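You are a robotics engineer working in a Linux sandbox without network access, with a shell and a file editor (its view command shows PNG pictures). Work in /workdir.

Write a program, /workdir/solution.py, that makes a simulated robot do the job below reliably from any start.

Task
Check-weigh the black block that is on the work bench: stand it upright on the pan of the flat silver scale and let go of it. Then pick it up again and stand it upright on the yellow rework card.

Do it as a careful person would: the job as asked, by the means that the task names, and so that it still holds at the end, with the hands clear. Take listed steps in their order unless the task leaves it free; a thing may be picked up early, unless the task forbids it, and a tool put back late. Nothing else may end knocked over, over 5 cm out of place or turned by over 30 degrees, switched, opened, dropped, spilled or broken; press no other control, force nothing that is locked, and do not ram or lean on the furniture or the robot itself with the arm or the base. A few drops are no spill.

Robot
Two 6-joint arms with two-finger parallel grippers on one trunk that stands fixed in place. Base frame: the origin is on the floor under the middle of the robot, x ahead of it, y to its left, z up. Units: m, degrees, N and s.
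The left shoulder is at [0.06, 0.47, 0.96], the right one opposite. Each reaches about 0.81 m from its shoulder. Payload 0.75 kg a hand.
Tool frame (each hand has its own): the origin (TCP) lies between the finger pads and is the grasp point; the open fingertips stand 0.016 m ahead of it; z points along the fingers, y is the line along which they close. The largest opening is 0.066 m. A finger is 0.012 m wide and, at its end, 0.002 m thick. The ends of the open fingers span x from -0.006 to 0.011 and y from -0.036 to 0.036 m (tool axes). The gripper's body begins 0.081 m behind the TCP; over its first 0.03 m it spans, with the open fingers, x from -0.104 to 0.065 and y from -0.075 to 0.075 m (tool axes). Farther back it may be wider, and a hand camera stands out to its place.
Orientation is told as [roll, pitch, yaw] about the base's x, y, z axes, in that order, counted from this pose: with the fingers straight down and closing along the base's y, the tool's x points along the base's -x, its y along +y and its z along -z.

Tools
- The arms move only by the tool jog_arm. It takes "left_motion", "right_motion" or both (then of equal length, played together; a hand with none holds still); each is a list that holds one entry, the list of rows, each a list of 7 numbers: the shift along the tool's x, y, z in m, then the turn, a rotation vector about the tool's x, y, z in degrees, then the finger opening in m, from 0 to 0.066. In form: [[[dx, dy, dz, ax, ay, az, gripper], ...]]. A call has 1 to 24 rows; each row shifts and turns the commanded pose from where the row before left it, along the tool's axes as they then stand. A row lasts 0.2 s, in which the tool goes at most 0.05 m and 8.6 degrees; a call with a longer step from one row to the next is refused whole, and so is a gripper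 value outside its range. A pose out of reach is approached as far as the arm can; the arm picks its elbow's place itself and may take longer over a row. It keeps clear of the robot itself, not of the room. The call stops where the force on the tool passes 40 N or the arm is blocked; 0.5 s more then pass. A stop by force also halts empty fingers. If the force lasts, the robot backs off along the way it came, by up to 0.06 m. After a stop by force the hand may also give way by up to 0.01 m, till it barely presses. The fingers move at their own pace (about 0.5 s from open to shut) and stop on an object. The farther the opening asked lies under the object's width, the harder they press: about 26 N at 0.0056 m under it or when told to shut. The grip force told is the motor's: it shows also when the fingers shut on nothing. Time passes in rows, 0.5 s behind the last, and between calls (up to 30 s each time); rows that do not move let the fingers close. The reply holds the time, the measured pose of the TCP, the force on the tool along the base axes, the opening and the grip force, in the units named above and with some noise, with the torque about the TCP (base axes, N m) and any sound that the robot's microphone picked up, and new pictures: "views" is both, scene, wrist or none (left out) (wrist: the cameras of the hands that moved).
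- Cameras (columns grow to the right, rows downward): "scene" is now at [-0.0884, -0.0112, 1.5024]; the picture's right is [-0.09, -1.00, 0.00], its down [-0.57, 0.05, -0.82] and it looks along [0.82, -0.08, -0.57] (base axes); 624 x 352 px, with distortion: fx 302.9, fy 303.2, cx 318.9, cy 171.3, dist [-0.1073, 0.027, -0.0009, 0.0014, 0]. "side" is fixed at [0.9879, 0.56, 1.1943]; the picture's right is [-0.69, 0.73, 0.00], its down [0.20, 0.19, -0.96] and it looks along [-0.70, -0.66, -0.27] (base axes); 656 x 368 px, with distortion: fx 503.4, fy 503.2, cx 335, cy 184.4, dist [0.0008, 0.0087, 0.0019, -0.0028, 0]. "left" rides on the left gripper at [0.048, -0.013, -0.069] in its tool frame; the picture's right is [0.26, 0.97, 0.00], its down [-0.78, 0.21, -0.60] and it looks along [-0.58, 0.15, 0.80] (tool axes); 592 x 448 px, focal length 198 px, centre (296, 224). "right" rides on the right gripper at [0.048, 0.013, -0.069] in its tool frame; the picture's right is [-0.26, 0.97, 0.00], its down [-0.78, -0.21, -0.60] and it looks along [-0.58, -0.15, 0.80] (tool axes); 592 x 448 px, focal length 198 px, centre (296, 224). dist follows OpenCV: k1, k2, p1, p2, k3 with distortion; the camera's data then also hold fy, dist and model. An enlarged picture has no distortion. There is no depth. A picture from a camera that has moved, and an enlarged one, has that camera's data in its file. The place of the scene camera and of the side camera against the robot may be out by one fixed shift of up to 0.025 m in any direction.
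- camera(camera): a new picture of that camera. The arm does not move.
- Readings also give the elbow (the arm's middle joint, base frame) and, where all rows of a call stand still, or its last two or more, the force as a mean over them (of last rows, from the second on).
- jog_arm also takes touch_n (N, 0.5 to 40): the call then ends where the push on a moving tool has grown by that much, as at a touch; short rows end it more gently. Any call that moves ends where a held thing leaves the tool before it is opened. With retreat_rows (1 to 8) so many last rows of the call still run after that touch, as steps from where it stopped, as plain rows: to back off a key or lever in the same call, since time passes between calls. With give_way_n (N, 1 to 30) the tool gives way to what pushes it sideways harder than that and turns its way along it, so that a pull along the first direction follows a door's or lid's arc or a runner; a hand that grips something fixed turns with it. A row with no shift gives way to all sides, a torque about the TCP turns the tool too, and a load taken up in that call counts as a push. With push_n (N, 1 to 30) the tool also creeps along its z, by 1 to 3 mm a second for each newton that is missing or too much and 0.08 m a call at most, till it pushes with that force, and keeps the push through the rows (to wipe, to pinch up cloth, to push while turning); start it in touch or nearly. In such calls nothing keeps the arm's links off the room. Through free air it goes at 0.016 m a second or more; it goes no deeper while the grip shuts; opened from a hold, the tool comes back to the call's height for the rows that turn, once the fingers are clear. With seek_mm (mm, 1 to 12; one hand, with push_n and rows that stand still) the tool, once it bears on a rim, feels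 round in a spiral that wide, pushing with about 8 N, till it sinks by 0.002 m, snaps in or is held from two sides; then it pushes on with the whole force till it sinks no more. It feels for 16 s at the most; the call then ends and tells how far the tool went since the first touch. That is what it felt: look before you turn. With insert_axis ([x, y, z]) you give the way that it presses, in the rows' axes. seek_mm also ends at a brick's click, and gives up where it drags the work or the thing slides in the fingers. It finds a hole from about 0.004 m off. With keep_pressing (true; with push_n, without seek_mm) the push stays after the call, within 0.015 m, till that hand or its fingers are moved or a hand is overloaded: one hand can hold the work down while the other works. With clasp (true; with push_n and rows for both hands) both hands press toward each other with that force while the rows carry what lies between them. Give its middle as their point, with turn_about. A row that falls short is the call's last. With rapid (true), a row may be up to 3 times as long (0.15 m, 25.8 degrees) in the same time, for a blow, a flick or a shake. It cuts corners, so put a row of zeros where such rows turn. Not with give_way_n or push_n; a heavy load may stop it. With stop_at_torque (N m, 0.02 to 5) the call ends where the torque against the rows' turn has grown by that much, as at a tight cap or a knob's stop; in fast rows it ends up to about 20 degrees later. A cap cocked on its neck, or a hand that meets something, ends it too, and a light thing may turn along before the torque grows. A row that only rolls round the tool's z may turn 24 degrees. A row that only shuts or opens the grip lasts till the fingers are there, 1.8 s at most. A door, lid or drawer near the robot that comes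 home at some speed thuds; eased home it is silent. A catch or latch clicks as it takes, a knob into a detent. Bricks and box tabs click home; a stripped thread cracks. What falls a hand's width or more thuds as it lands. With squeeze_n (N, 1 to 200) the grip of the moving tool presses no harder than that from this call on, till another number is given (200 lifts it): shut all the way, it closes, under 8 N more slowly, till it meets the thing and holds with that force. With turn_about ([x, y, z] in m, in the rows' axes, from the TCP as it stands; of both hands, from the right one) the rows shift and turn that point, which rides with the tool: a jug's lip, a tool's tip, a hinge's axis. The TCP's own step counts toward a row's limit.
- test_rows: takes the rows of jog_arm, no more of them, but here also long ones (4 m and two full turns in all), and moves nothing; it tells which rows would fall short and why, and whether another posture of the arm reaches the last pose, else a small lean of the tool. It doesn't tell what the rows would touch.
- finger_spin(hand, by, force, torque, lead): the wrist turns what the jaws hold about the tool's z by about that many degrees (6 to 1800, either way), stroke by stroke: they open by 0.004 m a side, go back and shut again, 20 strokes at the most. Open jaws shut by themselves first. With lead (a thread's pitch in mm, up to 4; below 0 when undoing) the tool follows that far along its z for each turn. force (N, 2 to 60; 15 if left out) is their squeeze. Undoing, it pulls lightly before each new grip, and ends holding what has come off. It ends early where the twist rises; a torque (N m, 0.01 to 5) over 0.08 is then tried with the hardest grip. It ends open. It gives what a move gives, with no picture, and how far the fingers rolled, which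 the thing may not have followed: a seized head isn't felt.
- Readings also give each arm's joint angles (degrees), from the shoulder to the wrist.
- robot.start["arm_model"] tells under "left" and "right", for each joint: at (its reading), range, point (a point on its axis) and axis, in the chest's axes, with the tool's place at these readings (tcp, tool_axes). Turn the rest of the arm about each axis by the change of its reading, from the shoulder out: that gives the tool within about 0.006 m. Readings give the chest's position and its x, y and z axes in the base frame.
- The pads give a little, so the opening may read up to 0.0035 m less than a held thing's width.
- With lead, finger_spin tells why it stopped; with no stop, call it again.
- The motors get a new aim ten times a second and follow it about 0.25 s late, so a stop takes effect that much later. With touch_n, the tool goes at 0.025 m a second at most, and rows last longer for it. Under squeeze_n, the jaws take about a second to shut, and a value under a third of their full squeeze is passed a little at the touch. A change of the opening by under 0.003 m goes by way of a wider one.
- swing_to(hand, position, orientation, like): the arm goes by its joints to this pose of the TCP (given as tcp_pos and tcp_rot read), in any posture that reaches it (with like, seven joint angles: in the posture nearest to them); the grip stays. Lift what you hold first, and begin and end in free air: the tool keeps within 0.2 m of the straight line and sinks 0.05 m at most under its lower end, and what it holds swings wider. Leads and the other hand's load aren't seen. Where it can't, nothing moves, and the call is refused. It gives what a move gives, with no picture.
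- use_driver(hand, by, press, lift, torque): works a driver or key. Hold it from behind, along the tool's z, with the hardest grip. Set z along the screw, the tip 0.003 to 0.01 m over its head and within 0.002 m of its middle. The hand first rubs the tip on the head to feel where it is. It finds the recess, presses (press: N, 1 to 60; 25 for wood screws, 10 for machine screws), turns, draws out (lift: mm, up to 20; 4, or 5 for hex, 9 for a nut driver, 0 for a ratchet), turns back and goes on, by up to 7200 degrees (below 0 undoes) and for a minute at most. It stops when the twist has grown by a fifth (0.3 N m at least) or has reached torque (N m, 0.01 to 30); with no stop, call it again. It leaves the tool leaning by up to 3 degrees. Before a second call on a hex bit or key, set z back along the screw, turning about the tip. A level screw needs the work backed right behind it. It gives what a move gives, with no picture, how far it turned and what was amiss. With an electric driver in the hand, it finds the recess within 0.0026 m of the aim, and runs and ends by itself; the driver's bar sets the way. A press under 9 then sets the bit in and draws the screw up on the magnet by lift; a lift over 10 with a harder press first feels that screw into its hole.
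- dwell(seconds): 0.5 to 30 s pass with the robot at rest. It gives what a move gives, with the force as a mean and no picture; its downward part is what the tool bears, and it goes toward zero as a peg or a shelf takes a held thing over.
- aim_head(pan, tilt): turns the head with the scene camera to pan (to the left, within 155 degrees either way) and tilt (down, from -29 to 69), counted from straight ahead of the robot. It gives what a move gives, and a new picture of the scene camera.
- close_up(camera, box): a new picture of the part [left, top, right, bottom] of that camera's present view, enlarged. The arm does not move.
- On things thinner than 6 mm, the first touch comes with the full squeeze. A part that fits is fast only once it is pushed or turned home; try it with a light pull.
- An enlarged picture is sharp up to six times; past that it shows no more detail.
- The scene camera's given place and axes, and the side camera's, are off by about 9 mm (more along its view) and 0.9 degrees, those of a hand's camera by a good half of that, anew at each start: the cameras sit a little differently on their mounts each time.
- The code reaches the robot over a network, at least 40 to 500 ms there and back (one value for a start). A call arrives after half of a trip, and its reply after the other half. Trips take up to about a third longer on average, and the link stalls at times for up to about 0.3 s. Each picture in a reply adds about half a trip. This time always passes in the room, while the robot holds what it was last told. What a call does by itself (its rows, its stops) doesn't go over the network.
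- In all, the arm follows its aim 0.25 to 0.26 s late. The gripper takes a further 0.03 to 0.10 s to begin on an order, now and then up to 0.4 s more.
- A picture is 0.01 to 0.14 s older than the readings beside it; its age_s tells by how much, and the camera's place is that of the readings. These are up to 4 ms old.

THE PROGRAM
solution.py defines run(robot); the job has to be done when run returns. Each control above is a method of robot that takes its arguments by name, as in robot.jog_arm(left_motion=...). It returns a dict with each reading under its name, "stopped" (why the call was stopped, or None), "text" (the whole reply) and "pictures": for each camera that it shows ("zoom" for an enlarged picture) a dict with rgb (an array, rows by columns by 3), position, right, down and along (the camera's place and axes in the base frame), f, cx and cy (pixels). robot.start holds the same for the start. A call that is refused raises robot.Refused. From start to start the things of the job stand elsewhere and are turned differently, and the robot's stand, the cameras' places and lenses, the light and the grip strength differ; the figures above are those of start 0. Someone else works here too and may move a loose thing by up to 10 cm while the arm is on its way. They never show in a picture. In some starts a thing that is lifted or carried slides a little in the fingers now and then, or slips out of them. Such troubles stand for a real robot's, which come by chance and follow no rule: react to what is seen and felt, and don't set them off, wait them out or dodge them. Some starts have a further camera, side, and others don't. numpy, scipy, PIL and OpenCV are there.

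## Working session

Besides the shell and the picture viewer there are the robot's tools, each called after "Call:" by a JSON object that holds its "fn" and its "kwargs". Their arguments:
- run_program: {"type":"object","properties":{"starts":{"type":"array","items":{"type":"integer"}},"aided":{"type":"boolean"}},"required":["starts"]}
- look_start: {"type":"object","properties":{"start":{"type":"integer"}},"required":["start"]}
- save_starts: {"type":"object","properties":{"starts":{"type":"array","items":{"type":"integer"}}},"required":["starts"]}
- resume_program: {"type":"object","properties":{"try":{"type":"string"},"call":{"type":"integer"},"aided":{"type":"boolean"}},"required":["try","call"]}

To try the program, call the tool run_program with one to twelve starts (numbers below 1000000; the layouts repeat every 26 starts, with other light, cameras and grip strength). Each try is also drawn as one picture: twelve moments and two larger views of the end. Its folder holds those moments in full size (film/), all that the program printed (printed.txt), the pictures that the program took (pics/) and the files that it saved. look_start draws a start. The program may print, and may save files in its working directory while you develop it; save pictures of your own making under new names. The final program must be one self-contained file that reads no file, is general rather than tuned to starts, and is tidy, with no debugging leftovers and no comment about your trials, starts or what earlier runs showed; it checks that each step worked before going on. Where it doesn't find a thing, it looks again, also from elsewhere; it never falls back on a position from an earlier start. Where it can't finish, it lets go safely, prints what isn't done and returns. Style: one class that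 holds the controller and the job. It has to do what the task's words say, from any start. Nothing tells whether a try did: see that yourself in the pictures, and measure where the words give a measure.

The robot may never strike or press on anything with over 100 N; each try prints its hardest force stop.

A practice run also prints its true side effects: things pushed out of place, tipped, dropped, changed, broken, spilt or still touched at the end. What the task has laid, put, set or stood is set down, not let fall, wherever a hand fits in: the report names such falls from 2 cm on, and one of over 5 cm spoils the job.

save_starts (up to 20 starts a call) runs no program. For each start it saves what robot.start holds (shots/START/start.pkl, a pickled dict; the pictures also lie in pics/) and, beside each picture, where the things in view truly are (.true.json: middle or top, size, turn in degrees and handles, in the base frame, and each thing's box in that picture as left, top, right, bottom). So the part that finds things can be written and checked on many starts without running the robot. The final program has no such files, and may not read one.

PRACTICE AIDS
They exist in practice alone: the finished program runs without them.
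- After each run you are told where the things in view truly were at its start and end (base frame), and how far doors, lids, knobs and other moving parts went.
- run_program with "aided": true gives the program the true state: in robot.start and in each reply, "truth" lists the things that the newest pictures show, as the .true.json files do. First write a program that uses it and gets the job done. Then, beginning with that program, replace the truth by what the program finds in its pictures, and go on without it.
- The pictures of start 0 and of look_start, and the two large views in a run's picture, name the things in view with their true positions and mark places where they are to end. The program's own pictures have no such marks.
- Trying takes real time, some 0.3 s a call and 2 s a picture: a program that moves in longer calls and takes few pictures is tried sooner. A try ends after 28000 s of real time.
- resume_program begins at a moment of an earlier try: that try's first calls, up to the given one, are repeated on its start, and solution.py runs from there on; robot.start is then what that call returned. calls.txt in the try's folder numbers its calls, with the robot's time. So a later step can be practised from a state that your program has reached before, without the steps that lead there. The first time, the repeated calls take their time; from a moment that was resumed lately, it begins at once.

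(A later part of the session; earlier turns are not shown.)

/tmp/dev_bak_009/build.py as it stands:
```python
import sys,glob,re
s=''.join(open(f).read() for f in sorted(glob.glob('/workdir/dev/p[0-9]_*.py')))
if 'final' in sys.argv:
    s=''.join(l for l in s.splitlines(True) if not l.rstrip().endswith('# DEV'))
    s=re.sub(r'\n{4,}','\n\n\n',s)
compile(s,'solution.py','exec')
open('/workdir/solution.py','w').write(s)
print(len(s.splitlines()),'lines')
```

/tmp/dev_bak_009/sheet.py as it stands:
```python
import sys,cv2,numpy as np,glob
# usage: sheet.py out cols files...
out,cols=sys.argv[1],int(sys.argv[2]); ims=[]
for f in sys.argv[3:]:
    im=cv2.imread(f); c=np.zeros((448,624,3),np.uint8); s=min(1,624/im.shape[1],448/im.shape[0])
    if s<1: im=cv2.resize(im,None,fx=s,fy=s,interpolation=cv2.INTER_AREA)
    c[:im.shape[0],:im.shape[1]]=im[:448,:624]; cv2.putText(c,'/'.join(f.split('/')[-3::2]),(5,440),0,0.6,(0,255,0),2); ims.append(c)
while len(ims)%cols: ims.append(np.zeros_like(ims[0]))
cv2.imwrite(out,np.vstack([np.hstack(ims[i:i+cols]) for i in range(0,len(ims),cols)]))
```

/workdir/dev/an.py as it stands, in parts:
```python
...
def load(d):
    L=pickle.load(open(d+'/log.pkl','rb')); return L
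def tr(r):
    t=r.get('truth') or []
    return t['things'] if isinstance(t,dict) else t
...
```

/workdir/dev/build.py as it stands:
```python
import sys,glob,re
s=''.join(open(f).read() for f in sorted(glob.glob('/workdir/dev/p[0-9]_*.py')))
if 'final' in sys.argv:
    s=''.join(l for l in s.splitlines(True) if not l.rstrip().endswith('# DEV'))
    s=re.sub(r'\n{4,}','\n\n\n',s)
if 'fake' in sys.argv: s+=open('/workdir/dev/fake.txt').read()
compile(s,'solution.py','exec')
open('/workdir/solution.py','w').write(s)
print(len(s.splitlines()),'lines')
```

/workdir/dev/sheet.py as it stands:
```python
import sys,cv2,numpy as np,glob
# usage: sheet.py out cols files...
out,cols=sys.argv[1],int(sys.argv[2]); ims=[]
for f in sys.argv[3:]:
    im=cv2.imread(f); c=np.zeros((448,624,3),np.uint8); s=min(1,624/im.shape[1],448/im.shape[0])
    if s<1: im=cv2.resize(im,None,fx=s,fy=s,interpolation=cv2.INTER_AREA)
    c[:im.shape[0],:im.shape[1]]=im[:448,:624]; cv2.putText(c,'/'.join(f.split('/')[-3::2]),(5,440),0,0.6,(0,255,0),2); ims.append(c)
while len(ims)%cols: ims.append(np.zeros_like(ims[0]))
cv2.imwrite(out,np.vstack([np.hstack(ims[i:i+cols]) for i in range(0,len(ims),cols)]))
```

Call:
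{"fn": "run_program", "kwargs": {"starts": [2029,2137,2299,5,304], "aided": true}}

```text
start 2029: the program ran to its end; ended at 300 s after 224 calls; force stops 0; side effects: none; picture: runs/018_start2029/film.png
truly, at the start (base frame, m): black block middle [0.358, 0.067, 0.898], turned -59.0 degrees; parts scale pan top [0.548, 0.174, 0.868], turned -90.0 degrees; rework card middle [0.604, -0.053, 0.85], turned -137.0 degrees; parts scale tare button middle [0.444, 0.119, 0.869], slid to -0.0 (shut 0.0, open 0.002); parts scale middle [0.53, 0.174, 0.859], turned -90.0 degrees; pivot bush middle [0.648, -0.222, 0.863], turned -70.0 degrees; pivot bush middle [0.678, -0.208, 0.863], turned -50.0 degrees; pivot bush middle [0.677, -0.253, 0.864], turned -76.0 degrees; parts bin middle [0.71, -0.22, 0.885], turned -90.0 degrees; pivot bush middle [0.722, -0.184, 0.864], turned -131.0 degrees; pivot bush middle [0.724, -0.239, 0.864], turned 34.0 degrees
truly, at the end (base frame, m): black block middle [0.605, -0.05, 0.898], turned -140.0 degrees; parts scale pan top [0.548, 0.174, 0.868], turned -90.0 degrees; rework card middle [0.604, -0.053, 0.85], turned -137.0 degrees; oil cup middle [0.61, -0.62, 0.885], turned -90.0 degrees; plug gauge middle [0.626, 0.529, 0.856], turned -78.0 degrees; stop button middle [0.725, -0.47, 0.943], slid to -0.0 (shut 0.0, open 0.004); line start button middle [0.725, -0.375, 0.943], slid to -0.0 (shut 0.0, open 0.004); parts scale middle [0.53, 0.174, 0.859], turned -90.0 degrees; reset button middle [0.725, -0.565, 0.943], slid to -0.0 (shut 0.0, open 0.004); parts scale tare button middle [0.444, 0.119, 0.869], slid to -0.0 (shut 0.0, open 0.002); pivot bush middle [0.648, -0.222, 0.863], turned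 -70.0 degrees; emergency stop button middle [0.725, -0.662, 0.965], slid to 0.0 (shut 0.0, open 0.007); pivot bush middle [0.677, -0.253, 0.864], turned -76.0 degrees
truly, parts that move: parts scale tare button slides from 0 (shut) to 2 (open) mm: -0 at the start, -0 to -0 on the way, -0 at the end; line start button slides from 0 (shut) to 4 (open) mm: -0 at the start, -0 to -0 on the way, -0 at the end; emergency stop button slides from 0 (shut) to 7 (open) mm: 0 at the start, 0 to 0 on the way, 0 at the end; stop button slides from 0 (shut) to 4 (open) mm: -0 at the start, -0 to -0 on the way, -0 at the end; reset button slides from 0 (shut) to 4 (open) mm: -0 at the start, -0 to -0 on the way, -0 at the end; far belt button slides from 0 (shut) to 4 (open) mm: -0 at the start, -0 to -0 on the way, -0 at the end; line direction switch turns from -40 (shut) to 40 (open) degrees: -40 at the start, -40 to -40 on the way, -40 at the end
the block has slid in the left hand
Done: the block was stood on the scale and now stands on the rework card.

start 2137: the program ran to its end; ended at 321 s after 272 calls; force stops 0; side effects: none; picture: runs/018_start2137/film.png
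truly, at the start (base frame, m): black block middle [0.31, 0.006, 0.898], turned -157.0 degrees; parts scale pan top [0.537, 0.23, 0.868], turned -90.0 degrees; rework card middle [0.464, -0.069, 0.85], turned -21.0 degrees; parts scale tare button middle [0.433, 0.175, 0.869], slid to -0.0 (shut 0.0, open 0.002); parts scale middle [0.519, 0.23, 0.859], turned -90.0 degrees; pivot bush middle [0.602, -0.192, 0.863], turned -90.0 degrees; pivot bush middle [0.628, -0.208, 0.863], turned -50.0 degrees; pivot bush middle [0.627, -0.253, 0.864], turned -76.0 degrees
truly, at the end (base frame, m): black block middle [0.474, -0.064, 0.898], turned -178.0 degrees; parts scale pan top [0.537, 0.23, 0.868], turned -90.0 degrees; rework card middle [0.464, -0.069, 0.85], turned -21.0 degrees; oil cup middle [0.56, -0.62, 0.885], turned -90.0 degrees; stop button middle [0.675, -0.47, 0.943], slid to -0.0 (shut 0.0, open 0.004); line start button middle [0.675, -0.375, 0.943], slid to -0.0 (shut 0.0, open 0.004); parts scale middle [0.519, 0.23, 0.859], turned -90.0 degrees; parts scale tare button middle [0.433, 0.175, 0.869], slid to -0.0 (shut 0.0, open 0.002); reset button middle [0.675, -0.565, 0.943], slid to -0.0 (shut 0.0, open 0.004); plug gauge middle [0.615, 0.585, 0.856], turned -78.0 degrees; emergency stop button middle [0.675, -0.662, 0.965], slid to 0.0 (shut 0.0, open 0.007); pivot bush middle [0.598, -0.222, 0.863], turned -70.0 degrees; pivot bush middle [0.627, -0.253, 0.864], turned -76.0 degrees; pivot bush middle [0.602, -0.192, 0.863], turned -90.0 degrees; pivot bush middle [0.628, -0.208, 0.863], turned -50.0 degrees; near belt button middle [0.765, -0.47, 0.943], slid to -0.0 (shut 0.0, open 0.004)
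truly, parts that move: parts scale tare button slides from 0 (shut) to 2 (open) mm: -0 at the start, -0 to -0 on the way, -0 at the end; stop button slides from 0 (shut) to 4 (open) mm: -0 at the start, -0 to -0 on the way, -0 at the end; reset button slides from 0 (shut) to 4 (open) mm: -0 at the start, -0 to -0 on the way, -0 at the end; emergency stop button slides from 0 (shut) to 7 (open) mm: 0 at the start, 0 to 0 on the way, 0 at the end; near belt button slides from 0 (shut) to 4 (open) mm: -0 at the start, -0 to -0 on the way, -0 at the end; far belt button slides from 0 (shut) to 4 (open) mm: -0 at the start, -0 to -0 on the way, -0 at the end; line start button slides from 0 (shut) to 4 (open) mm: -0 at the start, -0 to -0 on the way, -0 at the end
the block has slid in the right hand
Done: the block was stood on the scale and now stands on the rework card.

start 2299: the program ran to its end; ended at 299 s after 262 calls; force stops 0; side effects: none; picture: runs/018_start2299/film.png
truly, at the start (base frame, m): black block middle [0.414, -0.198, 0.898], turned 39.0 degrees; parts scale pan top [0.549, 0.08, 0.868], turned -90.0 degrees; rework card middle [0.58, -0.19, 0.85], turned -155.0 degrees; parts scale tare button middle [0.445, 0.025, 0.869], slid to -0.0 (shut 0.0, open 0.002); parts scale middle [0.531, 0.08, 0.859], turned -90.0 degrees; pivot bush middle [0.602, -0.342, 0.863], turned -90.0 degrees; pivot bush middle [0.598, -0.372, 0.863], turned -70.0 degrees; pivot bush middle [0.628, -0.358, 0.863], turned -50.0 degrees; pivot bush middle [0.627, -0.403, 0.864], turned -76.0 degrees; parts bin middle [0.66, -0.37, 0.885], turned -90.0 degrees; pivot bush middle [0.672, -0.335, 0.864], turned -131.0 degrees; pivot bush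 middle [0.674, -0.39, 0.864], turned 34.0 degrees
truly, at the end (base frame, m): black block middle [0.587, -0.186, 0.898], turned 23.0 degrees; parts scale pan top [0.549, 0.08, 0.868], turned -90.0 degrees; rework card middle [0.58, -0.19, 0.85], turned -155.0 degrees; pivot bush middle [0.598, -0.372, 0.863], turned -70.0 degrees; pivot bush middle [0.602, -0.342, 0.863], turned -90.0 degrees; line start button middle [0.675, -0.525, 0.943], slid to -0.0 (shut 0.0, open 0.004); pivot bush middle [0.627, -0.403, 0.864], turned -76.0 degrees; plug gauge middle [0.627, 0.435, 0.856], turned -78.0 degrees; pivot bush middle [0.628, -0.358, 0.863], turned -50.0 degrees; stop button middle [0.675, -0.62, 0.943], slid to -0.0 (shut 0.0, open 0.004); parts bin middle [0.66, -0.37, 0.885], turned -90.0 degrees; pivot bush middle [0.674, -0.39, 0.864], turned 34.0 degrees; pivot bush middle [0.672, -0.335, 0.864], turned -131.0 degrees; oil cup middle [0.56, -0.77, 0.885], turned -90.0 degrees; far belt button middle [0.765, -0.525, 0.943], slid to -0.0 (shut 0.0, open 0.004); reset button middle [0.675, -0.715, 0.943], slid to -0.0 (shut 0.0, open 0.004)
truly, parts that move: parts scale tare button slides from 0 (shut) to 2 (open) mm: -0 at the start, -0 to -0 on the way, -0 at the end; line start button slides from 0 (shut) to 4 (open) mm: -0 at the start, -0 to -0 on the way, -0 at the end; stop button slides from 0 (shut) to 4 (open) mm: -0 at the start, -0 to -0 on the way, -0 at the end; far belt button slides from 0 (shut) to 4 (open) mm: -0 at the start, -0 to -0 on the way, -0 at the end; reset button slides from 0 (shut) to 4 (open) mm: -0 at the start, -0 to -0 on the way, -0 at the end
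Done: the block was stood on the scale and now stands on the rework card.

start 5: the program ran to its end; ended at 372 s after 285 calls; force stops 0; side effects: none; picture: runs/018_start5/film.png
truly, at the start (base frame, m): black block middle [0.31, 0.006, 0.898], turned -157.0 degrees; parts scale pan top [0.537, 0.23, 0.868], turned -90.0 degrees; rework card middle [0.464, -0.069, 0.85], turned -21.0 degrees; parts scale tare button middle [0.433, 0.175, 0.869], slid to -0.0 (shut 0.0, open 0.002); parts scale middle [0.519, 0.23, 0.859], turned -90.0 degrees; pivot bush middle [0.602, -0.192, 0.863], turned -90.0 degrees; pivot bush middle [0.598, -0.222, 0.863], turned -70.0 degrees; pivot bush middle [0.628, -0.208, 0.863], turned -50.0 degrees; pivot bush middle [0.627, -0.253, 0.864], turned -76.0 degrees; parts bin middle [0.66, -0.22, 0.885], turned -90.0 degrees; pivot bush middle [0.672, -0.185, 0.864], turned -131.0 degrees; pivot bush middle [0.674, -0.24, 0.864], turned 34.0 degrees; line start button middle [0.675, -0.375, 0.943], slid to -0.0 (shut 0.0, open 0.004)
truly, at the end (base frame, m): black block middle [0.471, -0.065, 0.898], turned -179.0 degrees; parts scale pan top [0.537, 0.23, 0.868], turned -90.0 degrees; rework card middle [0.464, -0.069, 0.85], turned -21.0 degrees; oil cup middle [0.56, -0.62, 0.885], turned -90.0 degrees; stop button middle [0.675, -0.47, 0.943], slid to -0.0 (shut 0.0, open 0.004); line start button middle [0.675, -0.375, 0.943], slid to -0.0 (shut 0.0, open 0.004); parts scale middle [0.519, 0.23, 0.859], turned -90.0 degrees; reset button middle [0.675, -0.565, 0.943], slid to -0.0 (shut 0.0, open 0.004); parts scale tare button middle [0.433, 0.175, 0.869], slid to -0.0 (shut 0.0, open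 0.002); plug gauge middle [0.615, 0.585, 0.856], turned -78.0 degrees; emergency stop button middle [0.675, -0.662, 0.965], slid to 0.0 (shut 0.0, open 0.007); pivot bush middle [0.598, -0.222, 0.863], turned -70.0 degrees; pivot bush middle [0.627, -0.253, 0.864], turned -76.0 degrees; pivot bush middle [0.602, -0.192, 0.863], turned -90.0 degrees; pivot bush middle [0.628, -0.208, 0.863], turned -50.0 degrees; near belt button middle [0.765, -0.47, 0.943], slid to -0.0 (shut 0.0, open 0.004)
truly, parts that move: parts scale tare button slides from 0 (shut) to 2 (open) mm: -0 at the start, -0 to -0 on the way, -0 at the end; line start button slides from 0 (shut) to 4 (open) mm: -0 at the start, -0 to -0 on the way, -0 at the end; reset button slides from 0 (shut) to 4 (open) mm: -0 at the start, -0 to -0 on the way, -0 at the end; emergency stop button slides from 0 (shut) to 7 (open) mm: 0 at the start, 0 to 0 on the way, 0 at the end; near belt button slides from 0 (shut) to 4 (open) mm: -0 at the start, -0 to -0 on the way, -0 at the end; far belt button slides from 0 (shut) to 4 (open) mm: -0 at the start, -0 to -0 on the way, -0 at the end; stop button slides from 0 (shut) to 4 (open) mm: -0 at the start, -0 to -0 on the way, -0 at the end
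the block has slid in the left hand
Done: the block was stood on the scale and now stands on the rework card.

start 304: the program ran to its end; ended at 161 s after 155 calls; force stops 0; side effects: none; picture: runs/018_start304/film.png
truly, at the start (base frame, m): black block middle [0.307, 0.169, 0.898], turned -100.0 degrees; parts scale pan top [0.498, 0.305, 0.868], turned -90.0 degrees; rework card middle [0.499, 0.117, 0.85], turned 138.0 degrees; parts scale tare button middle [0.394, 0.25, 0.869], slid to -0.0 (shut 0.0, open 0.002); parts scale middle [0.48, 0.305, 0.859], turned -90.0 degrees; pivot bush middle [0.602, -0.242, 0.863], turned -90.0 degrees
truly, at the end (base frame, m): black block middle [0.504, 0.112, 0.898], turned -38.0 degrees; parts scale pan top [0.498, 0.305, 0.868], turned -90.0 degrees; rework card middle [0.499, 0.117, 0.85], turned 138.0 degrees; parts scale middle [0.48, 0.305, 0.859], turned -90.0 degrees; parts scale tare button middle [0.394, 0.25, 0.869], slid to -0.0 (shut 0.0, open 0.002); line start button middle [0.675, -0.425, 0.943], slid to -0.0 (shut 0.0, open 0.004); stop button middle [0.675, -0.52, 0.943], slid to -0.0 (shut 0.0, open 0.004); oil cup middle [0.56, -0.67, 0.885], turned -90.0 degrees; plug gauge middle [0.576, 0.66, 0.856], turned -78.0 degrees; reset button middle [0.675, -0.615, 0.943], slid to -0.0 (shut 0.0, open 0.004); pivot bush middle [0.627, -0.303, 0.864], turned -76.0 degrees; pivot bush middle [0.628, -0.258, 0.863], turned -50.0 degrees; parts bin middle [0.66, -0.27, 0.885], turned -90.0 degrees; pivot bush middle [0.674, -0.29, 0.864], turned 34.0 degrees; far belt button middle [0.765, -0.425, 0.943], slid to -0.0 (shut 0.0, open 0.004); near belt button middle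 [0.765, -0.52, 0.943], slid to -0.0 (shut 0.0, open 0.004)
truly, parts that move: parts scale tare button slides from 0 (shut) to 2 (open) mm: -0 at the start, -0 to -0 on the way, -0 at the end; stop button slides from 0 (shut) to 4 (open) mm: -0 at the start, -0 to -0 on the way, -0 at the end; line start button slides from 0 (shut) to 4 (open) mm: -0 at the start, -0 to -0 on the way, -0 at the end; reset button slides from 0 (shut) to 4 (open) mm: -0 at the start, -0 to -0 on the way, -0 at the end; far belt button slides from 0 (shut) to 4 (open) mm: -0 at the start, -0 to -0 on the way, -0 at the end; near belt button slides from 0 (shut) to 4 (open) mm: -0 at the start, -0 to -0 on the way, -0 at the end; emergency stop button slides from 0 (shut) to 7 (open) mm: 0 at the start, 0 to 0 on the way, 0 at the end
the block has slid in the left hand
Done: the block was stood on the scale and now stands on the rework card.
```

```bash
cd /workdir && cat > dev/tslide.py <<'EOF'
# true foot height / tilt of the block round each slide, and the worst tilt of each run
import sys,numpy as np
sys.path.insert(0,'/workdir/dev')
from an import load,tr
for d in sys.argv[1:]:
    L=load(d); k=0; H=[]; ev=[]; rel=[]
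    for n,a,r in L:
        if not n.startswith('note'):
            k+=n!='start'
            for x in tr(r):
                if x['name']=='black block': H.append((k,round(x['foot_top_z'][0]*1000-850),x['tilt'],x['centre']))
        elif n=='note:trouble': ev.append((k,a['text']))
        elif n=='note:released': rel.append(k)
    print('==',d,'worst tilt',max(h[2] for h in H),'highest foot',max(h[1] for h in H))
    for k,t in ev:
        e=min(x for x in rel if x>=k)
        print('  ',k,t,' '.join(f'{h[1]}/{h[2]}' for h in H if k-4<=h[0]<=e), 'moved after',np.round((np.array([h for h in H if h[0]<=e][-1][3])-[h for h in H if h[0]<=k][-1][3])*1000))
EOF
python3 dev/tslide.py runs/018_*; python3 dev/build.py final; cmp solution.py dev/final_v2.py && echo "final restored"
```

```text
== runs/018_start2029 worst tilt 4 highest foot 62
   31 the block has slid in the left hand 8/3 2/1 2/1 0/1 0/1 0/1 0/1 0/1 0/0 0/0 0/0 moved after [ 5. -4.  0.]
== runs/018_start2137 worst tilt 6 highest foot 50
   34 the block has slid in the right hand 18/3 25/1 25/1 0/0 0/0 0/0 0/0 0/0 0/0 0/0 0/0 0/0 0/0 0/0 0/0 moved after [4. 6. 0.]
== runs/018_start2299 worst tilt 4 highest foot 53
== runs/018_start304 worst tilt 4 highest foot 57
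   90 the block has slid in the left hand 30/3 37/2 37/2 18/0 18/0 18/0 18/0 18/1 18/0 18/0 18/0 18/0 moved after [ 6. -3.  0.]
== runs/018_start5 worst tilt 5 highest foot 46
   84 the block has slid in the left hand 11/1 15/1 15/1 0/4 0/4 1/4 1/4 0/3 0/3 0/2 0/1 0/1 0/0 0/0 0/0 0/0 0/0 moved after [ 6. -7. -2.]
971 lines
final restored
```

Call:
{"fn": "run_program", "kwargs": {"starts": [4002,4029,4056,4083,4110,4137,4164,4191,4218,4245,4272,4299]}}

```text
start 4002: the program ran to its end; ended at 335 s after 295 calls; force stops 0; side effects: none; picture: runs/019_start4002/film.png
truly, at the start (base frame, m): black block middle [0.43, -0.156, 0.898], turned -74.0 degrees; parts scale pan top [0.598, 0.126, 0.868], turned -90.0 degrees; rework card middle [0.602, -0.053, 0.85], turned -100.0 degrees; parts scale tare button middle [0.494, 0.071, 0.869], slid to -0.0 (shut 0.0, open 0.002); parts scale middle [0.58, 0.126, 0.859], turned -90.0 degrees; pivot bush middle [0.728, -0.158, 0.863], turned -50.0 degrees; pivot bush middle [0.727, -0.203, 0.864], turned -76.0 degrees
truly, at the end (base frame, m): black block middle [0.609, -0.051, 0.898], turned -133.0 degrees; parts scale pan top [0.598, 0.126, 0.868], turned -90.0 degrees; rework card middle [0.602, -0.053, 0.85], turned -100.0 degrees; oil cup middle [0.66, -0.57, 0.885], turned -90.0 degrees; plug gauge middle [0.676, 0.481, 0.856], turned -78.0 degrees; stop button middle [0.775, -0.42, 0.943], slid to -0.0 (shut 0.0, open 0.004); reset button middle [0.775, -0.515, 0.943], slid to -0.0 (shut 0.0, open 0.004)
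truly, parts that move: parts scale tare button slides from 0 (shut) to 2 (open) mm: -0 at the start, -0 to -0 on the way, -0 at the end; stop button slides from 0 (shut) to 4 (open) mm: -0 at the start, -0 to -0 on the way, -0 at the end; reset button slides from 0 (shut) to 4 (open) mm: -0 at the start, -0 to -0 on the way, -0 at the end; line start button slides from 0 (shut) to 4 (open) mm: -0 at the start, -0 to -0 on the way, -0 at the end; far belt button slides from 0 (shut) to 4 (open) mm: -0 at the start, -0 to -0 on the way, -0 at the end
the block has slid in the left hand
Done: the block was stood on the scale and now stands on the rework card.

start 4029: the program ran to its end; ended at 228 s after 238 calls; force stops 0; side effects: none; picture: runs/019_start4029/film.png
truly, at the start (base frame, m): black block middle [0.34, 0.128, 0.898], turned 163.0 degrees; parts scale pan top [0.548, 0.212, 0.868], turned -90.0 degrees; rework card middle [0.575, -0.022, 0.85], turned -132.0 degrees; parts scale tare button middle [0.444, 0.157, 0.869], slid to -0.0 (shut 0.0, open 0.002); parts scale middle [0.53, 0.212, 0.859], turned -90.0 degrees; pivot bush middle [0.678, -0.158, 0.863], turned -50.0 degrees
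truly, at the end (base frame, m): black block middle [0.578, -0.019, 0.898], turned 45.0 degrees; parts scale pan top [0.548, 0.212, 0.868], turned -90.0 degrees; rework card middle [0.575, -0.022, 0.85], turned -132.0 degrees; oil cup middle [0.61, -0.57, 0.885], turned -90.0 degrees; parts scale middle [0.53, 0.212, 0.859], turned -90.0 degrees; plug gauge middle [0.626, 0.567, 0.856], turned -78.0 degrees; parts scale tare button middle [0.444, 0.157, 0.869], slid to -0.0 (shut 0.0, open 0.002); stop button middle [0.725, -0.42, 0.943], slid to -0.0 (shut 0.0, open 0.004); reset button middle [0.725, -0.515, 0.943], slid to -0.0 (shut 0.0, open 0.004); line start button middle [0.725, -0.325, 0.943], slid to -0.0 (shut 0.0, open 0.004); emergency stop button middle [0.725, -0.612, 0.965], slid to 0.0 (shut 0.0, open 0.007)
truly, parts that move: parts scale tare button slides from 0 (shut) to 2 (open) mm: -0 at the start, -0 to -0 on the way, -0 at the end; stop button slides from 0 (shut) to 4 (open) mm: -0 at the start, -0 to -0 on the way, -0 at the end; reset button slides from 0 (shut) to 4 (open) mm: -0 at the start, -0 to -0 on the way, -0 at the end; line start button slides from 0 (shut) to 4 (open) mm: -0 at the start, -0 to -0 on the way, -0 at the end; emergency stop button slides from 0 (shut) to 7 (open) mm: 0 at the start, 0 to 0 on the way, 0 at the end; far belt button slides from 0 (shut) to 4 (open) mm: -0 at the start, -0 to -0 on the way, -0 at the end; line direction switch turns from -40 (shut) to 40 (open) degrees: -40 at the start, -40 to -40 on the way, -40 at the end
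the block has slid in the left hand
Done: the block was stood on the scale and now stands on the rework card.

start 4056: the program ran to its end; ended at 39 s after 38 calls; force stops 0; side effects: none; picture: runs/019_start4056/film.png
truly, at the start (base frame, m): black block middle [0.452, 0.044, 0.898], turned 142.0 degrees; parts scale pan top [0.509, 0.28, 0.868], turned -90.0 degrees; rework card middle [0.542, 0.061, 0.85], turned -82.0 degrees; parts scale tare button middle [0.405, 0.225, 0.869], slid to -0.0 (shut 0.0, open 0.002); parts scale middle [0.491, 0.28, 0.859], turned -90.0 degrees; plug gauge middle [0.587, 0.635, 0.856], turned -78.0 degrees
truly, at the end (base frame, m): black block middle [0.452, 0.044, 0.898], turned 142.0 degrees; parts scale pan top [0.509, 0.28, 0.868], turned -90.0 degrees; rework card middle [0.542, 0.061, 0.85], turned -82.0 degrees; parts scale middle [0.491, 0.28, 0.859], turned -90.0 degrees; parts scale tare button middle [0.405, 0.225, 0.869], slid to -0.0 (shut 0.0, open 0.002); plug gauge middle [0.587, 0.635, 0.856], turned -78.0 degrees; oil cup middle [0.66, -0.57, 0.885], turned -90.0 degrees; stop button middle [0.775, -0.42, 0.943], slid to -0.0 (shut 0.0, open 0.004)
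truly, parts that move: parts scale tare button slides from 0 (shut) to 2 (open) mm: -0 at the start, -0 to -0 on the way, -0 at the end; stop button slides from 0 (shut) to 4 (open) mm: -0 at the start, -0 to -0 on the way, -0 at the end; reset button slides from 0 (shut) to 4 (open) mm: -0 at the start, -0 to -0 on the way, -0 at the end
Not done: the block hasn't been weighed, nor put on the rework card, because the card isn't in sight.

start 4083: the program ran to its end; ended at 186 s after 195 calls; force stops 0; side effects: none; picture: runs/019_start4083/film.png
truly, at the start (base frame, m): black block middle [0.358, 0.067, 0.898], turned -59.0 degrees; parts scale pan top [0.548, 0.174, 0.868], turned -90.0 degrees; rework card middle [0.604, -0.053, 0.85], turned -137.0 degrees; parts scale tare button middle [0.444, 0.119, 0.869], slid to -0.0 (shut 0.0, open 0.002); parts scale middle [0.53, 0.174, 0.859], turned -90.0 degrees; pivot bush middle [0.652, -0.192, 0.863], turned -90.0 degrees; pivot bush middle [0.648, -0.222, 0.863], turned -70.0 degrees; pivot bush middle [0.678, -0.208, 0.863], turned -50.0 degrees; pivot bush middle [0.677, -0.253, 0.864], turned -76.0 degrees; pivot bush middle [0.722, -0.184, 0.864], turned -131.0 degrees; parts bin middle [0.71, -0.22, 0.885], turned -90.0 degrees; plug gauge middle [0.626, 0.529, 0.856], turned -78.0 degrees; pivot bush middle [0.724, -0.239, 0.864], turned 34.0 degrees
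truly, at the end (base frame, m): black block middle [0.609, -0.051, 0.898], turned -140.0 degrees; parts scale pan top [0.548, 0.174, 0.868], turned -90.0 degrees; rework card middle [0.604, -0.053, 0.85], turned -137.0 degrees; plug gauge middle [0.626, 0.529, 0.856], turned -78.0 degrees; oil cup middle [0.61, -0.62, 0.885], turned -90.0 degrees; stop button middle [0.725, -0.47, 0.943], slid to -0.0 (shut 0.0, open 0.004); parts scale middle [0.53, 0.174, 0.859], turned -90.0 degrees; line start button middle [0.725, -0.375, 0.943], slid to -0.0 (shut 0.0, open 0.004); parts scale tare button middle [0.444, 0.119, 0.869], slid to -0.0 (shut 0.0, open 0.002); reset button middle [0.725, -0.565, 0.943], slid to -0.0 (shut 0.0, open 0.004); pivot bush middle [0.648, -0.222, 0.863], turned -70.0 degrees; emergency stop button middle [0.725, -0.662, 0.965], slid to 0.0 (shut 0.0, open 0.007); pivot bush middle [0.677, -0.253, 0.864], turned -76.0 degrees
truly, parts that move: parts scale tare button slides from 0 (shut) to 2 (open) mm: -0 at the start, -0 to -0 on the way, -0 at the end; stop button slides from 0 (shut) to 4 (open) mm: -0 at the start, -0 to -0 on the way, -0 at the end; line start button slides from 0 (shut) to 4 (open) mm: -0 at the start, -0 to -0 on the way, -0 at the end; reset button slides from 0 (shut) to 4 (open) mm: -0 at the start, -0 to -0 on the way, -0 at the end; emergency stop button slides from 0 (shut) to 7 (open) mm: 0 at the start, 0 to 0 on the way, 0 at the end; far belt button slides from 0 (shut) to 4 (open) mm: -0 at the start, -0 to -0 on the way, -0 at the end
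Done: the block was stood on the scale and now stands on the rework card.

start 4110: the program ran to its end; ended at 171 s after 130 calls; force stops 0; side effects: none; picture: runs/019_start4110/film.png
truly, at the start (base frame, m): black block middle [0.323, 0.152, 0.898], turned -158.0 degrees; parts scale pan top [0.548, 0.31, 0.868], turned -90.0 degrees; rework card middle [0.483, 0.013, 0.85], turned 162.0 degrees; parts scale tare button middle [0.444, 0.255, 0.869], slid to -0.0 (shut 0.0, open 0.002); parts scale middle [0.53, 0.31, 0.859], turned -90.0 degrees
truly, at the end (base frame, m): black block middle [0.489, 0.007, 0.898], turned 152.0 degrees; parts scale pan top [0.548, 0.31, 0.868], turned -90.0 degrees; rework card middle [0.483, 0.013, 0.85], turned 163.0 degrees; parts scale tare button middle [0.444, 0.255, 0.869], slid to -0.0 (shut 0.0, open 0.002); parts scale middle [0.53, 0.31, 0.859], turned -90.0 degrees; oil cup middle [0.61, -0.62, 0.885], turned -90.0 degrees; stop button middle [0.725, -0.47, 0.943], slid to -0.0 (shut 0.0, open 0.004); line start button middle [0.725, -0.375, 0.943], slid to -0.0 (shut 0.0, open 0.004); reset button middle [0.725, -0.565, 0.943], slid to -0.0 (shut 0.0, open 0.004); plug gauge middle [0.626, 0.665, 0.856], turned -78.0 degrees; pivot bush middle [0.648, -0.222, 0.863], turned -70.0 degrees; pivot bush middle [0.677, -0.253, 0.864], turned -76.0 degrees; emergency stop button middle [0.725, -0.662, 0.965], slid to 0.0 (shut 0.0, open 0.007)
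truly, parts that move: parts scale tare button slides from 0 (shut) to 2 (open) mm: -0 at the start, -0 to -0 on the way, -0 at the end; stop button slides from 0 (shut) to 4 (open) mm: -0 at the start, -0 to -0 on the way, -0 at the end; line start button slides from 0 (shut) to 4 (open) mm: -0 at the start, -0 to -0 on the way, -0 at the end; reset button slides from 0 (shut) to 4 (open) mm: -0 at the start, -0 to -0 on the way, -0 at the end; emergency stop button slides from 0 (shut) to 7 (open) mm: 0 at the start, 0 to 0 on the way, 0 at the end
Done: the block was stood on the scale and now stands on the rework card.

start 4137: the program ran to its end; ended at 225 s after 202 calls; force stops 0; side effects: none; picture: runs/019_start4137/film.png
truly, at the start (base frame, m): black block middle [0.435, -0.009, 0.898], turned 82.0 degrees; parts scale pan top [0.548, 0.128, 0.868], turned -90.0 degrees; rework card middle [0.498, -0.135, 0.85], turned -22.0 degrees; parts scale tare button middle [0.444, 0.073, 0.869], slid to -0.0 (shut 0.0, open 0.002); parts scale middle [0.53, 0.128, 0.859], turned -90.0 degrees; pivot bush middle [0.652, -0.192, 0.863], turned -90.0 degrees; pivot bush middle [0.678, -0.208, 0.863], turned -50.0 degrees; pivot bush middle [0.677, -0.253, 0.864], turned -76.0 degrees; parts bin middle [0.71, -0.22, 0.885], turned -90.0 degrees; pivot bush middle [0.722, -0.184, 0.864], turned -131.0 degrees; pivot bush middle [0.724, -0.239, 0.864], turned 34.0 degrees
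truly, at the end (base frame, m): black block middle [0.502, -0.131, 0.898], turned -10.0 degrees; parts scale pan top [0.548, 0.128, 0.868], turned -90.0 degrees; rework card middle [0.498, -0.135, 0.85], turned -22.0 degrees; plug gauge middle [0.626, 0.483, 0.856], turned -78.0 degrees; oil cup middle [0.61, -0.62, 0.885], turned -90.0 degrees; stop button middle [0.725, -0.47, 0.943], slid to -0.0 (shut 0.0, open 0.004); line start button middle [0.725, -0.375, 0.943], slid to -0.0 (shut 0.0, open 0.004); reset button middle [0.725, -0.565, 0.943], slid to -0.0 (shut 0.0, open 0.004); parts scale middle [0.53, 0.128, 0.859], turned -90.0 degrees; pivot bush middle [0.648, -0.222, 0.863], turned -70.0 degrees; emergency stop button middle [0.725, -0.662, 0.965], slid to 0.0 (shut 0.0, open 0.007); pivot bush middle [0.677, -0.253, 0.864], turned -76.0 degrees
truly, parts that move: parts scale tare button slides from 0 (shut) to 2 (open) mm: -0 at the start, -0 to -0 on the way, -0 at the end; stop button slides from 0 (shut) to 4 (open) mm: -0 at the start, -0 to -0 on the way, -0 at the end; line start button slides from 0 (shut) to 4 (open) mm: -0 at the start, -0 to -0 on the way, -0 at the end; emergency stop button slides from 0 (shut) to 7 (open) mm: 0 at the start, 0 to 0 on the way, 0 at the end; reset button slides from 0 (shut) to 4 (open) mm: -0 at the start, -0 to -0 on the way, -0 at the end; far belt button slides from 0 (shut) to 4 (open) mm: -0 at the start, -0 to -0 on the way, -0 at the end
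Done: the block was stood on the scale and now stands on the rework card.

start 4164: the program ran to its end; ended at 276 s after 202 calls; force stops 0; side effects: none; picture: runs/019_start4164/film.png
truly, at the start (base frame, m): black block middle [0.356, 0.087, 0.898], turned 155.0 degrees; parts scale pan top [0.548, 0.127, 0.868], turned -90.0 degrees; rework card middle [0.5, -0.188, 0.85], turned 27.0 degrees; parts scale tare button middle [0.444, 0.072, 0.869], slid to -0.0 (shut 0.0, open 0.002); parts scale middle [0.53, 0.127, 0.859], turned -90.0 degrees
truly, at the end (base frame, m): black block middle [0.507, -0.185, 0.898], turned 29.0 degrees; parts scale pan top [0.548, 0.127, 0.868], turned -90.0 degrees; rework card middle [0.5, -0.188, 0.85], turned 27.0 degrees; plug gauge middle [0.626, 0.482, 0.856], turned -78.0 degrees; oil cup middle [0.61, -0.62, 0.885], turned -90.0 degrees; stop button middle [0.725, -0.47, 0.943], slid to -0.0 (shut 0.0, open 0.004); line start button middle [0.725, -0.375, 0.943], slid to -0.0 (shut 0.0, open 0.004); reset button middle [0.725, -0.565, 0.943], slid to -0.0 (shut 0.0, open 0.004); pivot bush middle [0.648, -0.222, 0.863], turned -70.0 degrees; parts scale middle [0.53, 0.127, 0.859], turned -90.0 degrees; pivot bush middle [0.677, -0.253, 0.864], turned -76.0 degrees; emergency stop button middle [0.725, -0.662, 0.965], slid to 0.0 (shut 0.0, open 0.007)
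truly, parts that move: parts scale tare button slides from 0 (shut) to 2 (open) mm: -0 at the start, -0 to -0 on the way, -0 at the end; line start button slides from 0 (shut) to 4 (open) mm: -0 at the start, -0 to -0 on the way, -0 at the end; emergency stop button slides from 0 (shut) to 7 (open) mm: 0 at the start, 0 to 0 on the way, 0 at the end; stop button slides from 0 (shut) to 4 (open) mm: -0 at the start, -0 to -0 on the way, -0 at the end; reset button slides from 0 (shut) to 4 (open) mm: -0 at the start, -0 to -0 on the way, -0 at the end; far belt button slides from 0 (shut) to 4 (open) mm: -0 at the start, -0 to -0 on the way, -0 at the end
Done: the block was stood on the scale and now stands on the rework card.

start 4191: the program ran to its end; ended at 309 s after 221 calls; force stops 0; side effects: none; picture: runs/019_start4191/film.png
truly, at the start (base frame, m): black block middle [0.31, 0.006, 0.898], turned -157.0 degrees; parts scale pan top [0.537, 0.23, 0.868], turned -90.0 degrees; rework card middle [0.464, -0.069, 0.85], turned -21.0 degrees; parts scale tare button middle [0.433, 0.175, 0.869], slid to -0.0 (shut 0.0, open 0.002); parts scale middle [0.519, 0.23, 0.859], turned -90.0 degrees; pivot bush middle [0.602, -0.192, 0.863], turned -90.0 degrees; pivot bush middle [0.628, -0.208, 0.863], turned -50.0 degrees; pivot bush middle [0.627, -0.253, 0.864], turned -76.0 degrees
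truly, at the end (base frame, m): black block middle [0.472, -0.075, 0.898], turned -45.0 degrees; parts scale pan top [0.537, 0.23, 0.868], turned -90.0 degrees; rework card middle [0.464, -0.069, 0.85], turned -21.0 degrees; oil cup middle [0.56, -0.62, 0.885], turned -90.0 degrees; stop button middle [0.675, -0.47, 0.943], slid to -0.0 (shut 0.0, open 0.004); line start button middle [0.675, -0.375, 0.943], slid to -0.0 (shut 0.0, open 0.004); parts scale middle [0.519, 0.23, 0.859], turned -90.0 degrees; parts scale tare button middle [0.433, 0.175, 0.869], slid to -0.0 (shut 0.0, open 0.002); reset button middle [0.675, -0.565, 0.943], slid to -0.0 (shut 0.0, open 0.004); plug gauge middle [0.615, 0.585, 0.856], turned -78.0 degrees; emergency stop button middle [0.675, -0.662, 0.965], slid to 0.0 (shut 0.0, open 0.007); pivot bush middle [0.598, -0.222, 0.863], turned -70.0 degrees; pivot bush middle [0.627, -0.253, 0.864], turned -76.0 degrees; pivot bush middle [0.602, -0.192, 0.863], turned -90.0 degrees; pivot bush middle [0.628, -0.208, 0.863], turned -50.0 degrees; near belt button middle [0.765, -0.47, 0.943], slid to -0.0 (shut 0.0, open 0.004)
truly, parts that move: parts scale tare button slides from 0 (shut) to 2 (open) mm: -0 at the start, -0 to -0 on the way, -0 at the end; stop button slides from 0 (shut) to 4 (open) mm: -0 at the start, -0 to -0 on the way, -0 at the end; line start button slides from 0 (shut) to 4 (open) mm: -0 at the start, -0 to -0 on the way, -0 at the end; reset button slides from 0 (shut) to 4 (open) mm: -0 at the start, -0 to -0 on the way, -0 at the end; emergency stop button slides from 0 (shut) to 7 (open) mm: 0 at the start, 0 to 0 on the way, 0 at the end; near belt button slides from 0 (shut) to 4 (open) mm: -0 at the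 start, -0 to -0 on the way, -0 at the end; far belt button slides from 0 (shut) to 4 (open) mm: -0 at the start, -0 to -0 on the way, -0 at the end
the block has slid in the right hand
the block has slid in the left hand
Done: the block was stood on the scale and now stands on the rework card.

start 4218: the program ran to its end; ended at 327 s after 275 calls; force stops 0; side effects: none; picture: runs/019_start4218/film.png
truly, at the start (base frame, m): black block middle [0.327, -0.021, 0.898], turned -120.0 degrees; parts scale pan top [0.548, 0.217, 0.868], turned -90.0 degrees; rework card middle [0.601, -0.057, 0.85], turned 4.0 degrees; parts scale tare button middle [0.444, 0.162, 0.869], slid to -0.0 (shut 0.0, open 0.002); parts scale middle [0.53, 0.217, 0.859], turned -90.0 degrees; pivot bush middle [0.652, -0.142, 0.863], turned -90.0 degrees; pivot bush middle [0.648, -0.172, 0.863], turned -70.0 degrees; pivot bush middle [0.678, -0.158, 0.863], turned -50.0 degrees; pivot bush middle [0.677, -0.203, 0.864], turned -76.0 degrees; parts bin middle [0.71, -0.17, 0.885], turned -90.0 degrees; pivot bush middle [0.722, -0.134, 0.864], turned -131.0 degrees; pivot bush middle [0.724, -0.189, 0.864], turned 34.0 degrees
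truly, at the end (base frame, m): black block middle [0.608, -0.055, 0.898], turned -153.0 degrees; parts scale pan top [0.548, 0.217, 0.868], turned -90.0 degrees; rework card middle [0.601, -0.057, 0.85], turned 4.0 degrees; oil cup middle [0.61, -0.57, 0.885], turned -90.0 degrees; parts scale middle [0.53, 0.217, 0.859], turned -90.0 degrees; parts scale tare button middle [0.444, 0.162, 0.869], slid to -0.0 (shut 0.0, open 0.002); plug gauge middle [0.626, 0.572, 0.856], turned -78.0 degrees; stop button middle [0.725, -0.42, 0.943], slid to -0.0 (shut 0.0, open 0.004); reset button middle [0.725, -0.515, 0.943], slid to -0.0 (shut 0.0, open 0.004); line start button middle [0.725, -0.325, 0.943], slid to -0.0 (shut 0.0, open 0.004); emergency stop button middle [0.725, -0.612, 0.965], slid to 0.0 (shut 0.0, open 0.007)
truly, parts that move: parts scale tare button slides from 0 (shut) to 2 (open) mm: -0 at the start, -0 to -0 on the way, -0 at the end; reset button slides from 0 (shut) to 4 (open) mm: -0 at the start, -0 to -0 on the way, -0 at the end; line start button slides from 0 (shut) to 4 (open) mm: -0 at the start, -0 to -0 on the way, -0 at the end; emergency stop button slides from 0 (shut) to 7 (open) mm: 0 at the start, 0 to 0 on the way, 0 at the end; stop button slides from 0 (shut) to 4 (open) mm: -0 at the start, -0 to -0 on the way, -0 at the end; far belt button slides from 0 (shut) to 4 (open) mm: -0 at the start, -0 to -0 on the way, -0 at the end
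the block has slid in the left hand
Done: the block was stood on the scale and now stands on the rework card.

start 4245: the program ran to its end; ended at 243 s after 227 calls; force stops 0; side effects: none; picture: runs/019_start4245/film.png
truly, at the start (base frame, m): black block middle [0.436, 0.174, 0.898], turned 89.0 degrees; parts scale pan top [0.595, 0.23, 0.868], turned -90.0 degrees; rework card middle [0.543, -0.068, 0.85], turned -80.0 degrees; parts scale tare button middle [0.491, 0.175, 0.869], slid to -0.0 (shut 0.0, open 0.002); parts scale middle [0.577, 0.23, 0.859], turned -90.0 degrees
truly, at the end (base frame, m): black block middle [0.549, -0.063, 0.898], turned 70.0 degrees; parts scale pan top [0.595, 0.23, 0.868], turned -90.0 degrees; rework card middle [0.543, -0.068, 0.85], turned -80.0 degrees; oil cup middle [0.61, -0.62, 0.885], turned -90.0 degrees; parts scale tare button middle [0.491, 0.175, 0.869], slid to -0.0 (shut 0.0, open 0.002); parts scale middle [0.577, 0.23, 0.859], turned -90.0 degrees; stop button middle [0.725, -0.47, 0.943], slid to -0.0 (shut 0.0, open 0.004); line start button middle [0.725, -0.375, 0.943], slid to -0.0 (shut 0.0, open 0.004); reset button middle [0.725, -0.565, 0.943], slid to -0.0 (shut 0.0, open 0.004); plug gauge middle [0.673, 0.585, 0.856], turned -78.0 degrees; pivot bush middle [0.648, -0.222, 0.863], turned -70.0 degrees; emergency stop button middle [0.725, -0.662, 0.965], slid to 0.0 (shut 0.0, open 0.007); pivot bush middle [0.677, -0.253, 0.864], turned -76.0 degrees
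truly, parts that move: parts scale tare button slides from 0 (shut) to 2 (open) mm: -0 at the start, -0 to -0 on the way, -0 at the end; line start button slides from 0 (shut) to 4 (open) mm: -0 at the start, -0 to -0 on the way, -0 at the end; reset button slides from 0 (shut) to 4 (open) mm: -0 at the start, -0 to -0 on the way, -0 at the end; emergency stop button slides from 0 (shut) to 7 (open) mm: 0 at the start, 0 to 0 on the way, 0 at the end; stop button slides from 0 (shut) to 4 (open) mm: -0 at the start, -0 to -0 on the way, -0 at the end
the block has slid in the left hand
Done: the block was stood on the scale and now stands on the rework card.

start 4272: the program ran to its end; ended at 245 s after 241 calls; force stops 0; side effects: none; picture: runs/019_start4272/film.png
truly, at the start (base frame, m): black block middle [0.312, -0.071, 0.898], turned 39.0 degrees; parts scale pan top [0.498, 0.082, 0.868], turned -90.0 degrees; rework card middle [0.591, -0.095, 0.85], turned 65.0 degrees; parts scale tare button middle [0.394, 0.027, 0.869], slid to -0.0 (shut 0.0, open 0.002); pivot bush middle [0.602, -0.242, 0.863], turned -90.0 degrees; pivot bush middle [0.598, -0.272, 0.863], turned -70.0 degrees; parts scale middle [0.48, 0.082, 0.859], turned -90.0 degrees; pivot bush middle [0.628, -0.258, 0.863], turned -50.0 degrees; pivot bush middle [0.627, -0.303, 0.864], turned -76.0 degrees; parts bin middle [0.66, -0.27, 0.885], turned -90.0 degrees; pivot bush middle [0.672, -0.235, 0.864], turned -131.0 degrees; pivot bush middle [0.674, -0.29, 0.864], turned 34.0 degrees; line start button middle [0.675, -0.425, 0.943], slid to -0.0 (shut 0.0, open 0.004); stop button middle [0.675, -0.52, 0.943], slid to -0.0 (shut 0.0, open 0.004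)
truly, at the end (base frame, m): black block middle [0.602, -0.093, 0.898], turned 52.0 degrees; parts scale pan top [0.498, 0.082, 0.868], turned -90.0 degrees; rework card middle [0.591, -0.095, 0.85], turned 65.0 degrees; plug gauge middle [0.576, 0.437, 0.856], turned -78.0 degrees; line start button middle [0.675, -0.425, 0.943], slid to -0.0 (shut 0.0, open 0.004); stop button middle [0.675, -0.52, 0.943], slid to -0.0 (shut 0.0, open 0.004); oil cup middle [0.56, -0.67, 0.885], turned -90.0 degrees; pivot bush middle [0.598, -0.272, 0.863], turned -70.0 degrees; pivot bush middle [0.627, -0.303, 0.864], turned -76.0 degrees; reset button middle [0.675, -0.615, 0.943], slid to -0.0 (shut 0.0, open 0.004); pivot bush middle [0.602, -0.242, 0.863], turned -90.0 degrees; pivot bush middle [0.628, -0.258, 0.863], turned -50.0 degrees; parts bin middle [0.66, -0.27, 0.885], turned -90.0 degrees; pivot bush middle [0.674, -0.29, 0.864], turned 34.0 degrees; far belt button middle [0.765, -0.425, 0.943], slid to -0.0 (shut 0.0, open 0.004); near belt button middle [0.765, -0.52, 0.943], slid to -0.0 (shut 0.0, open 0.004)
truly, parts that move: parts scale tare button slides from 0 (shut) to 2 (open) mm: -0 at the start, -0 to -0 on the way, -0 at the end; line start button slides from 0 (shut) to 4 (open) mm: -0 at the start, -0 to -0 on the way, -0 at the end; stop button slides from 0 (shut) to 4 (open) mm: -0 at the start, -0 to -0 on the way, -0 at the end; reset button slides from 0 (shut) to 4 (open) mm: -0 at the start, -0 to -0 on the way, -0 at the end; emergency stop button slides from 0 (shut) to 7 (open) mm: 0 at the start, 0 to 0 on the way, 0 at the end; far belt button slides from 0 (shut) to 4 (open) mm: -0 at the start, -0 to -0 on the way, -0 at the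 end; near belt button slides from 0 (shut) to 4 (open) mm: -0 at the start, -0 to -0 on the way, -0 at the end
Done: the block was stood on the scale and now stands on the rework card.

start 4299: the program ran to its end; ended at 139 s after 124 calls; force stops 0; side effects: none; picture: runs/019_start4299/film.png
truly, at the start (base frame, m): black block middle [0.337, 0.057, 0.898], turned 166.0 degrees; parts scale pan top [0.548, 0.355, 0.868], turned -90.0 degrees; rework card middle [0.483, 0.076, 0.85], turned -14.0 degrees; parts scale tare button middle [0.444, 0.3, 0.869], slid to -0.0 (shut 0.0, open 0.002); parts scale middle [0.53, 0.355, 0.859], turned -90.0 degrees
truly, at the end (base frame, m): black block middle [0.488, 0.075, 0.898], turned 165.0 degrees; parts scale pan top [0.548, 0.355, 0.868], turned -90.0 degrees; rework card middle [0.484, 0.076, 0.85], turned -14.0 degrees; parts scale tare button middle [0.444, 0.3, 0.869], slid to -0.0 (shut 0.0, open 0.002); parts scale middle [0.53, 0.355, 0.859], turned -90.0 degrees; oil cup middle [0.61, -0.62, 0.885], turned -90.0 degrees; stop button middle [0.725, -0.47, 0.943], slid to -0.0 (shut 0.0, open 0.004); line start button middle [0.725, -0.375, 0.943], slid to -0.0 (shut 0.0, open 0.004); reset button middle [0.725, -0.565, 0.943], slid to -0.0 (shut 0.0, open 0.004); pivot bush middle [0.677, -0.253, 0.864], turned -76.0 degrees; emergency stop button middle [0.725, -0.662, 0.965], slid to 0.0 (shut 0.0, open 0.007); plug gauge middle [0.626, 0.71, 0.856], turned -78.0 degrees
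truly, parts that move: parts scale tare button slides from 0 (shut) to 2 (open) mm: -0 at the start, -0 to -0 on the way, -0 at the end; stop button slides from 0 (shut) to 4 (open) mm: -0 at the start, -0 to -0 on the way, -0 at the end; line start button slides from 0 (shut) to 4 (open) mm: -0 at the start, -0 to -0 on the way, -0 at the end; reset button slides from 0 (shut) to 4 (open) mm: -0 at the start, -0 to -0 on the way, -0 at the end; emergency stop button slides from 0 (shut) to 7 (open) mm: 0 at the start, 0 to 0 on the way, 0 at the end
Done: the block was stood on the scale and now stands on the rework card.
```

```bash
cd /workdir; python3 dev/build.py; ls runs/019_start4056/pics/*.png | xargs -n1 basename | tr '\n' ' '; P=runs/019_start4056/pics; Z=($(ls $P/*zoom.png)); python3 dev/sheet.py dev/s1.png 2 ${Z[@]:3:6}
```

```text
1006 lines
000_left.png 000_right.png 000_scene.png 000_side.png 006_scene.png 007_zoom.png 008_zoom.png 009_zoom.png 010_zoom.png 011_zoom.png 013_zoom.png 014_zoom.png 015_zoom.png 016_zoom.png 017_zoom.png 018_zoom.png 019_zoom.png 021_scene.png 022_zoom.png 023_zoom.png 024_zoom.png 025_zoom.png 026_zoom.png 027_zoom.png 028_zoom.png 029_scene.png 030_scene.png 031_zoom.png 032_zoom.png 033_zoom.png 034_zoom.png 035_zoom.png 036_zoom.png 037_zoom.png 038_zoom.png 040_zoom.png 041_zoom.png 042_scene.png 
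```

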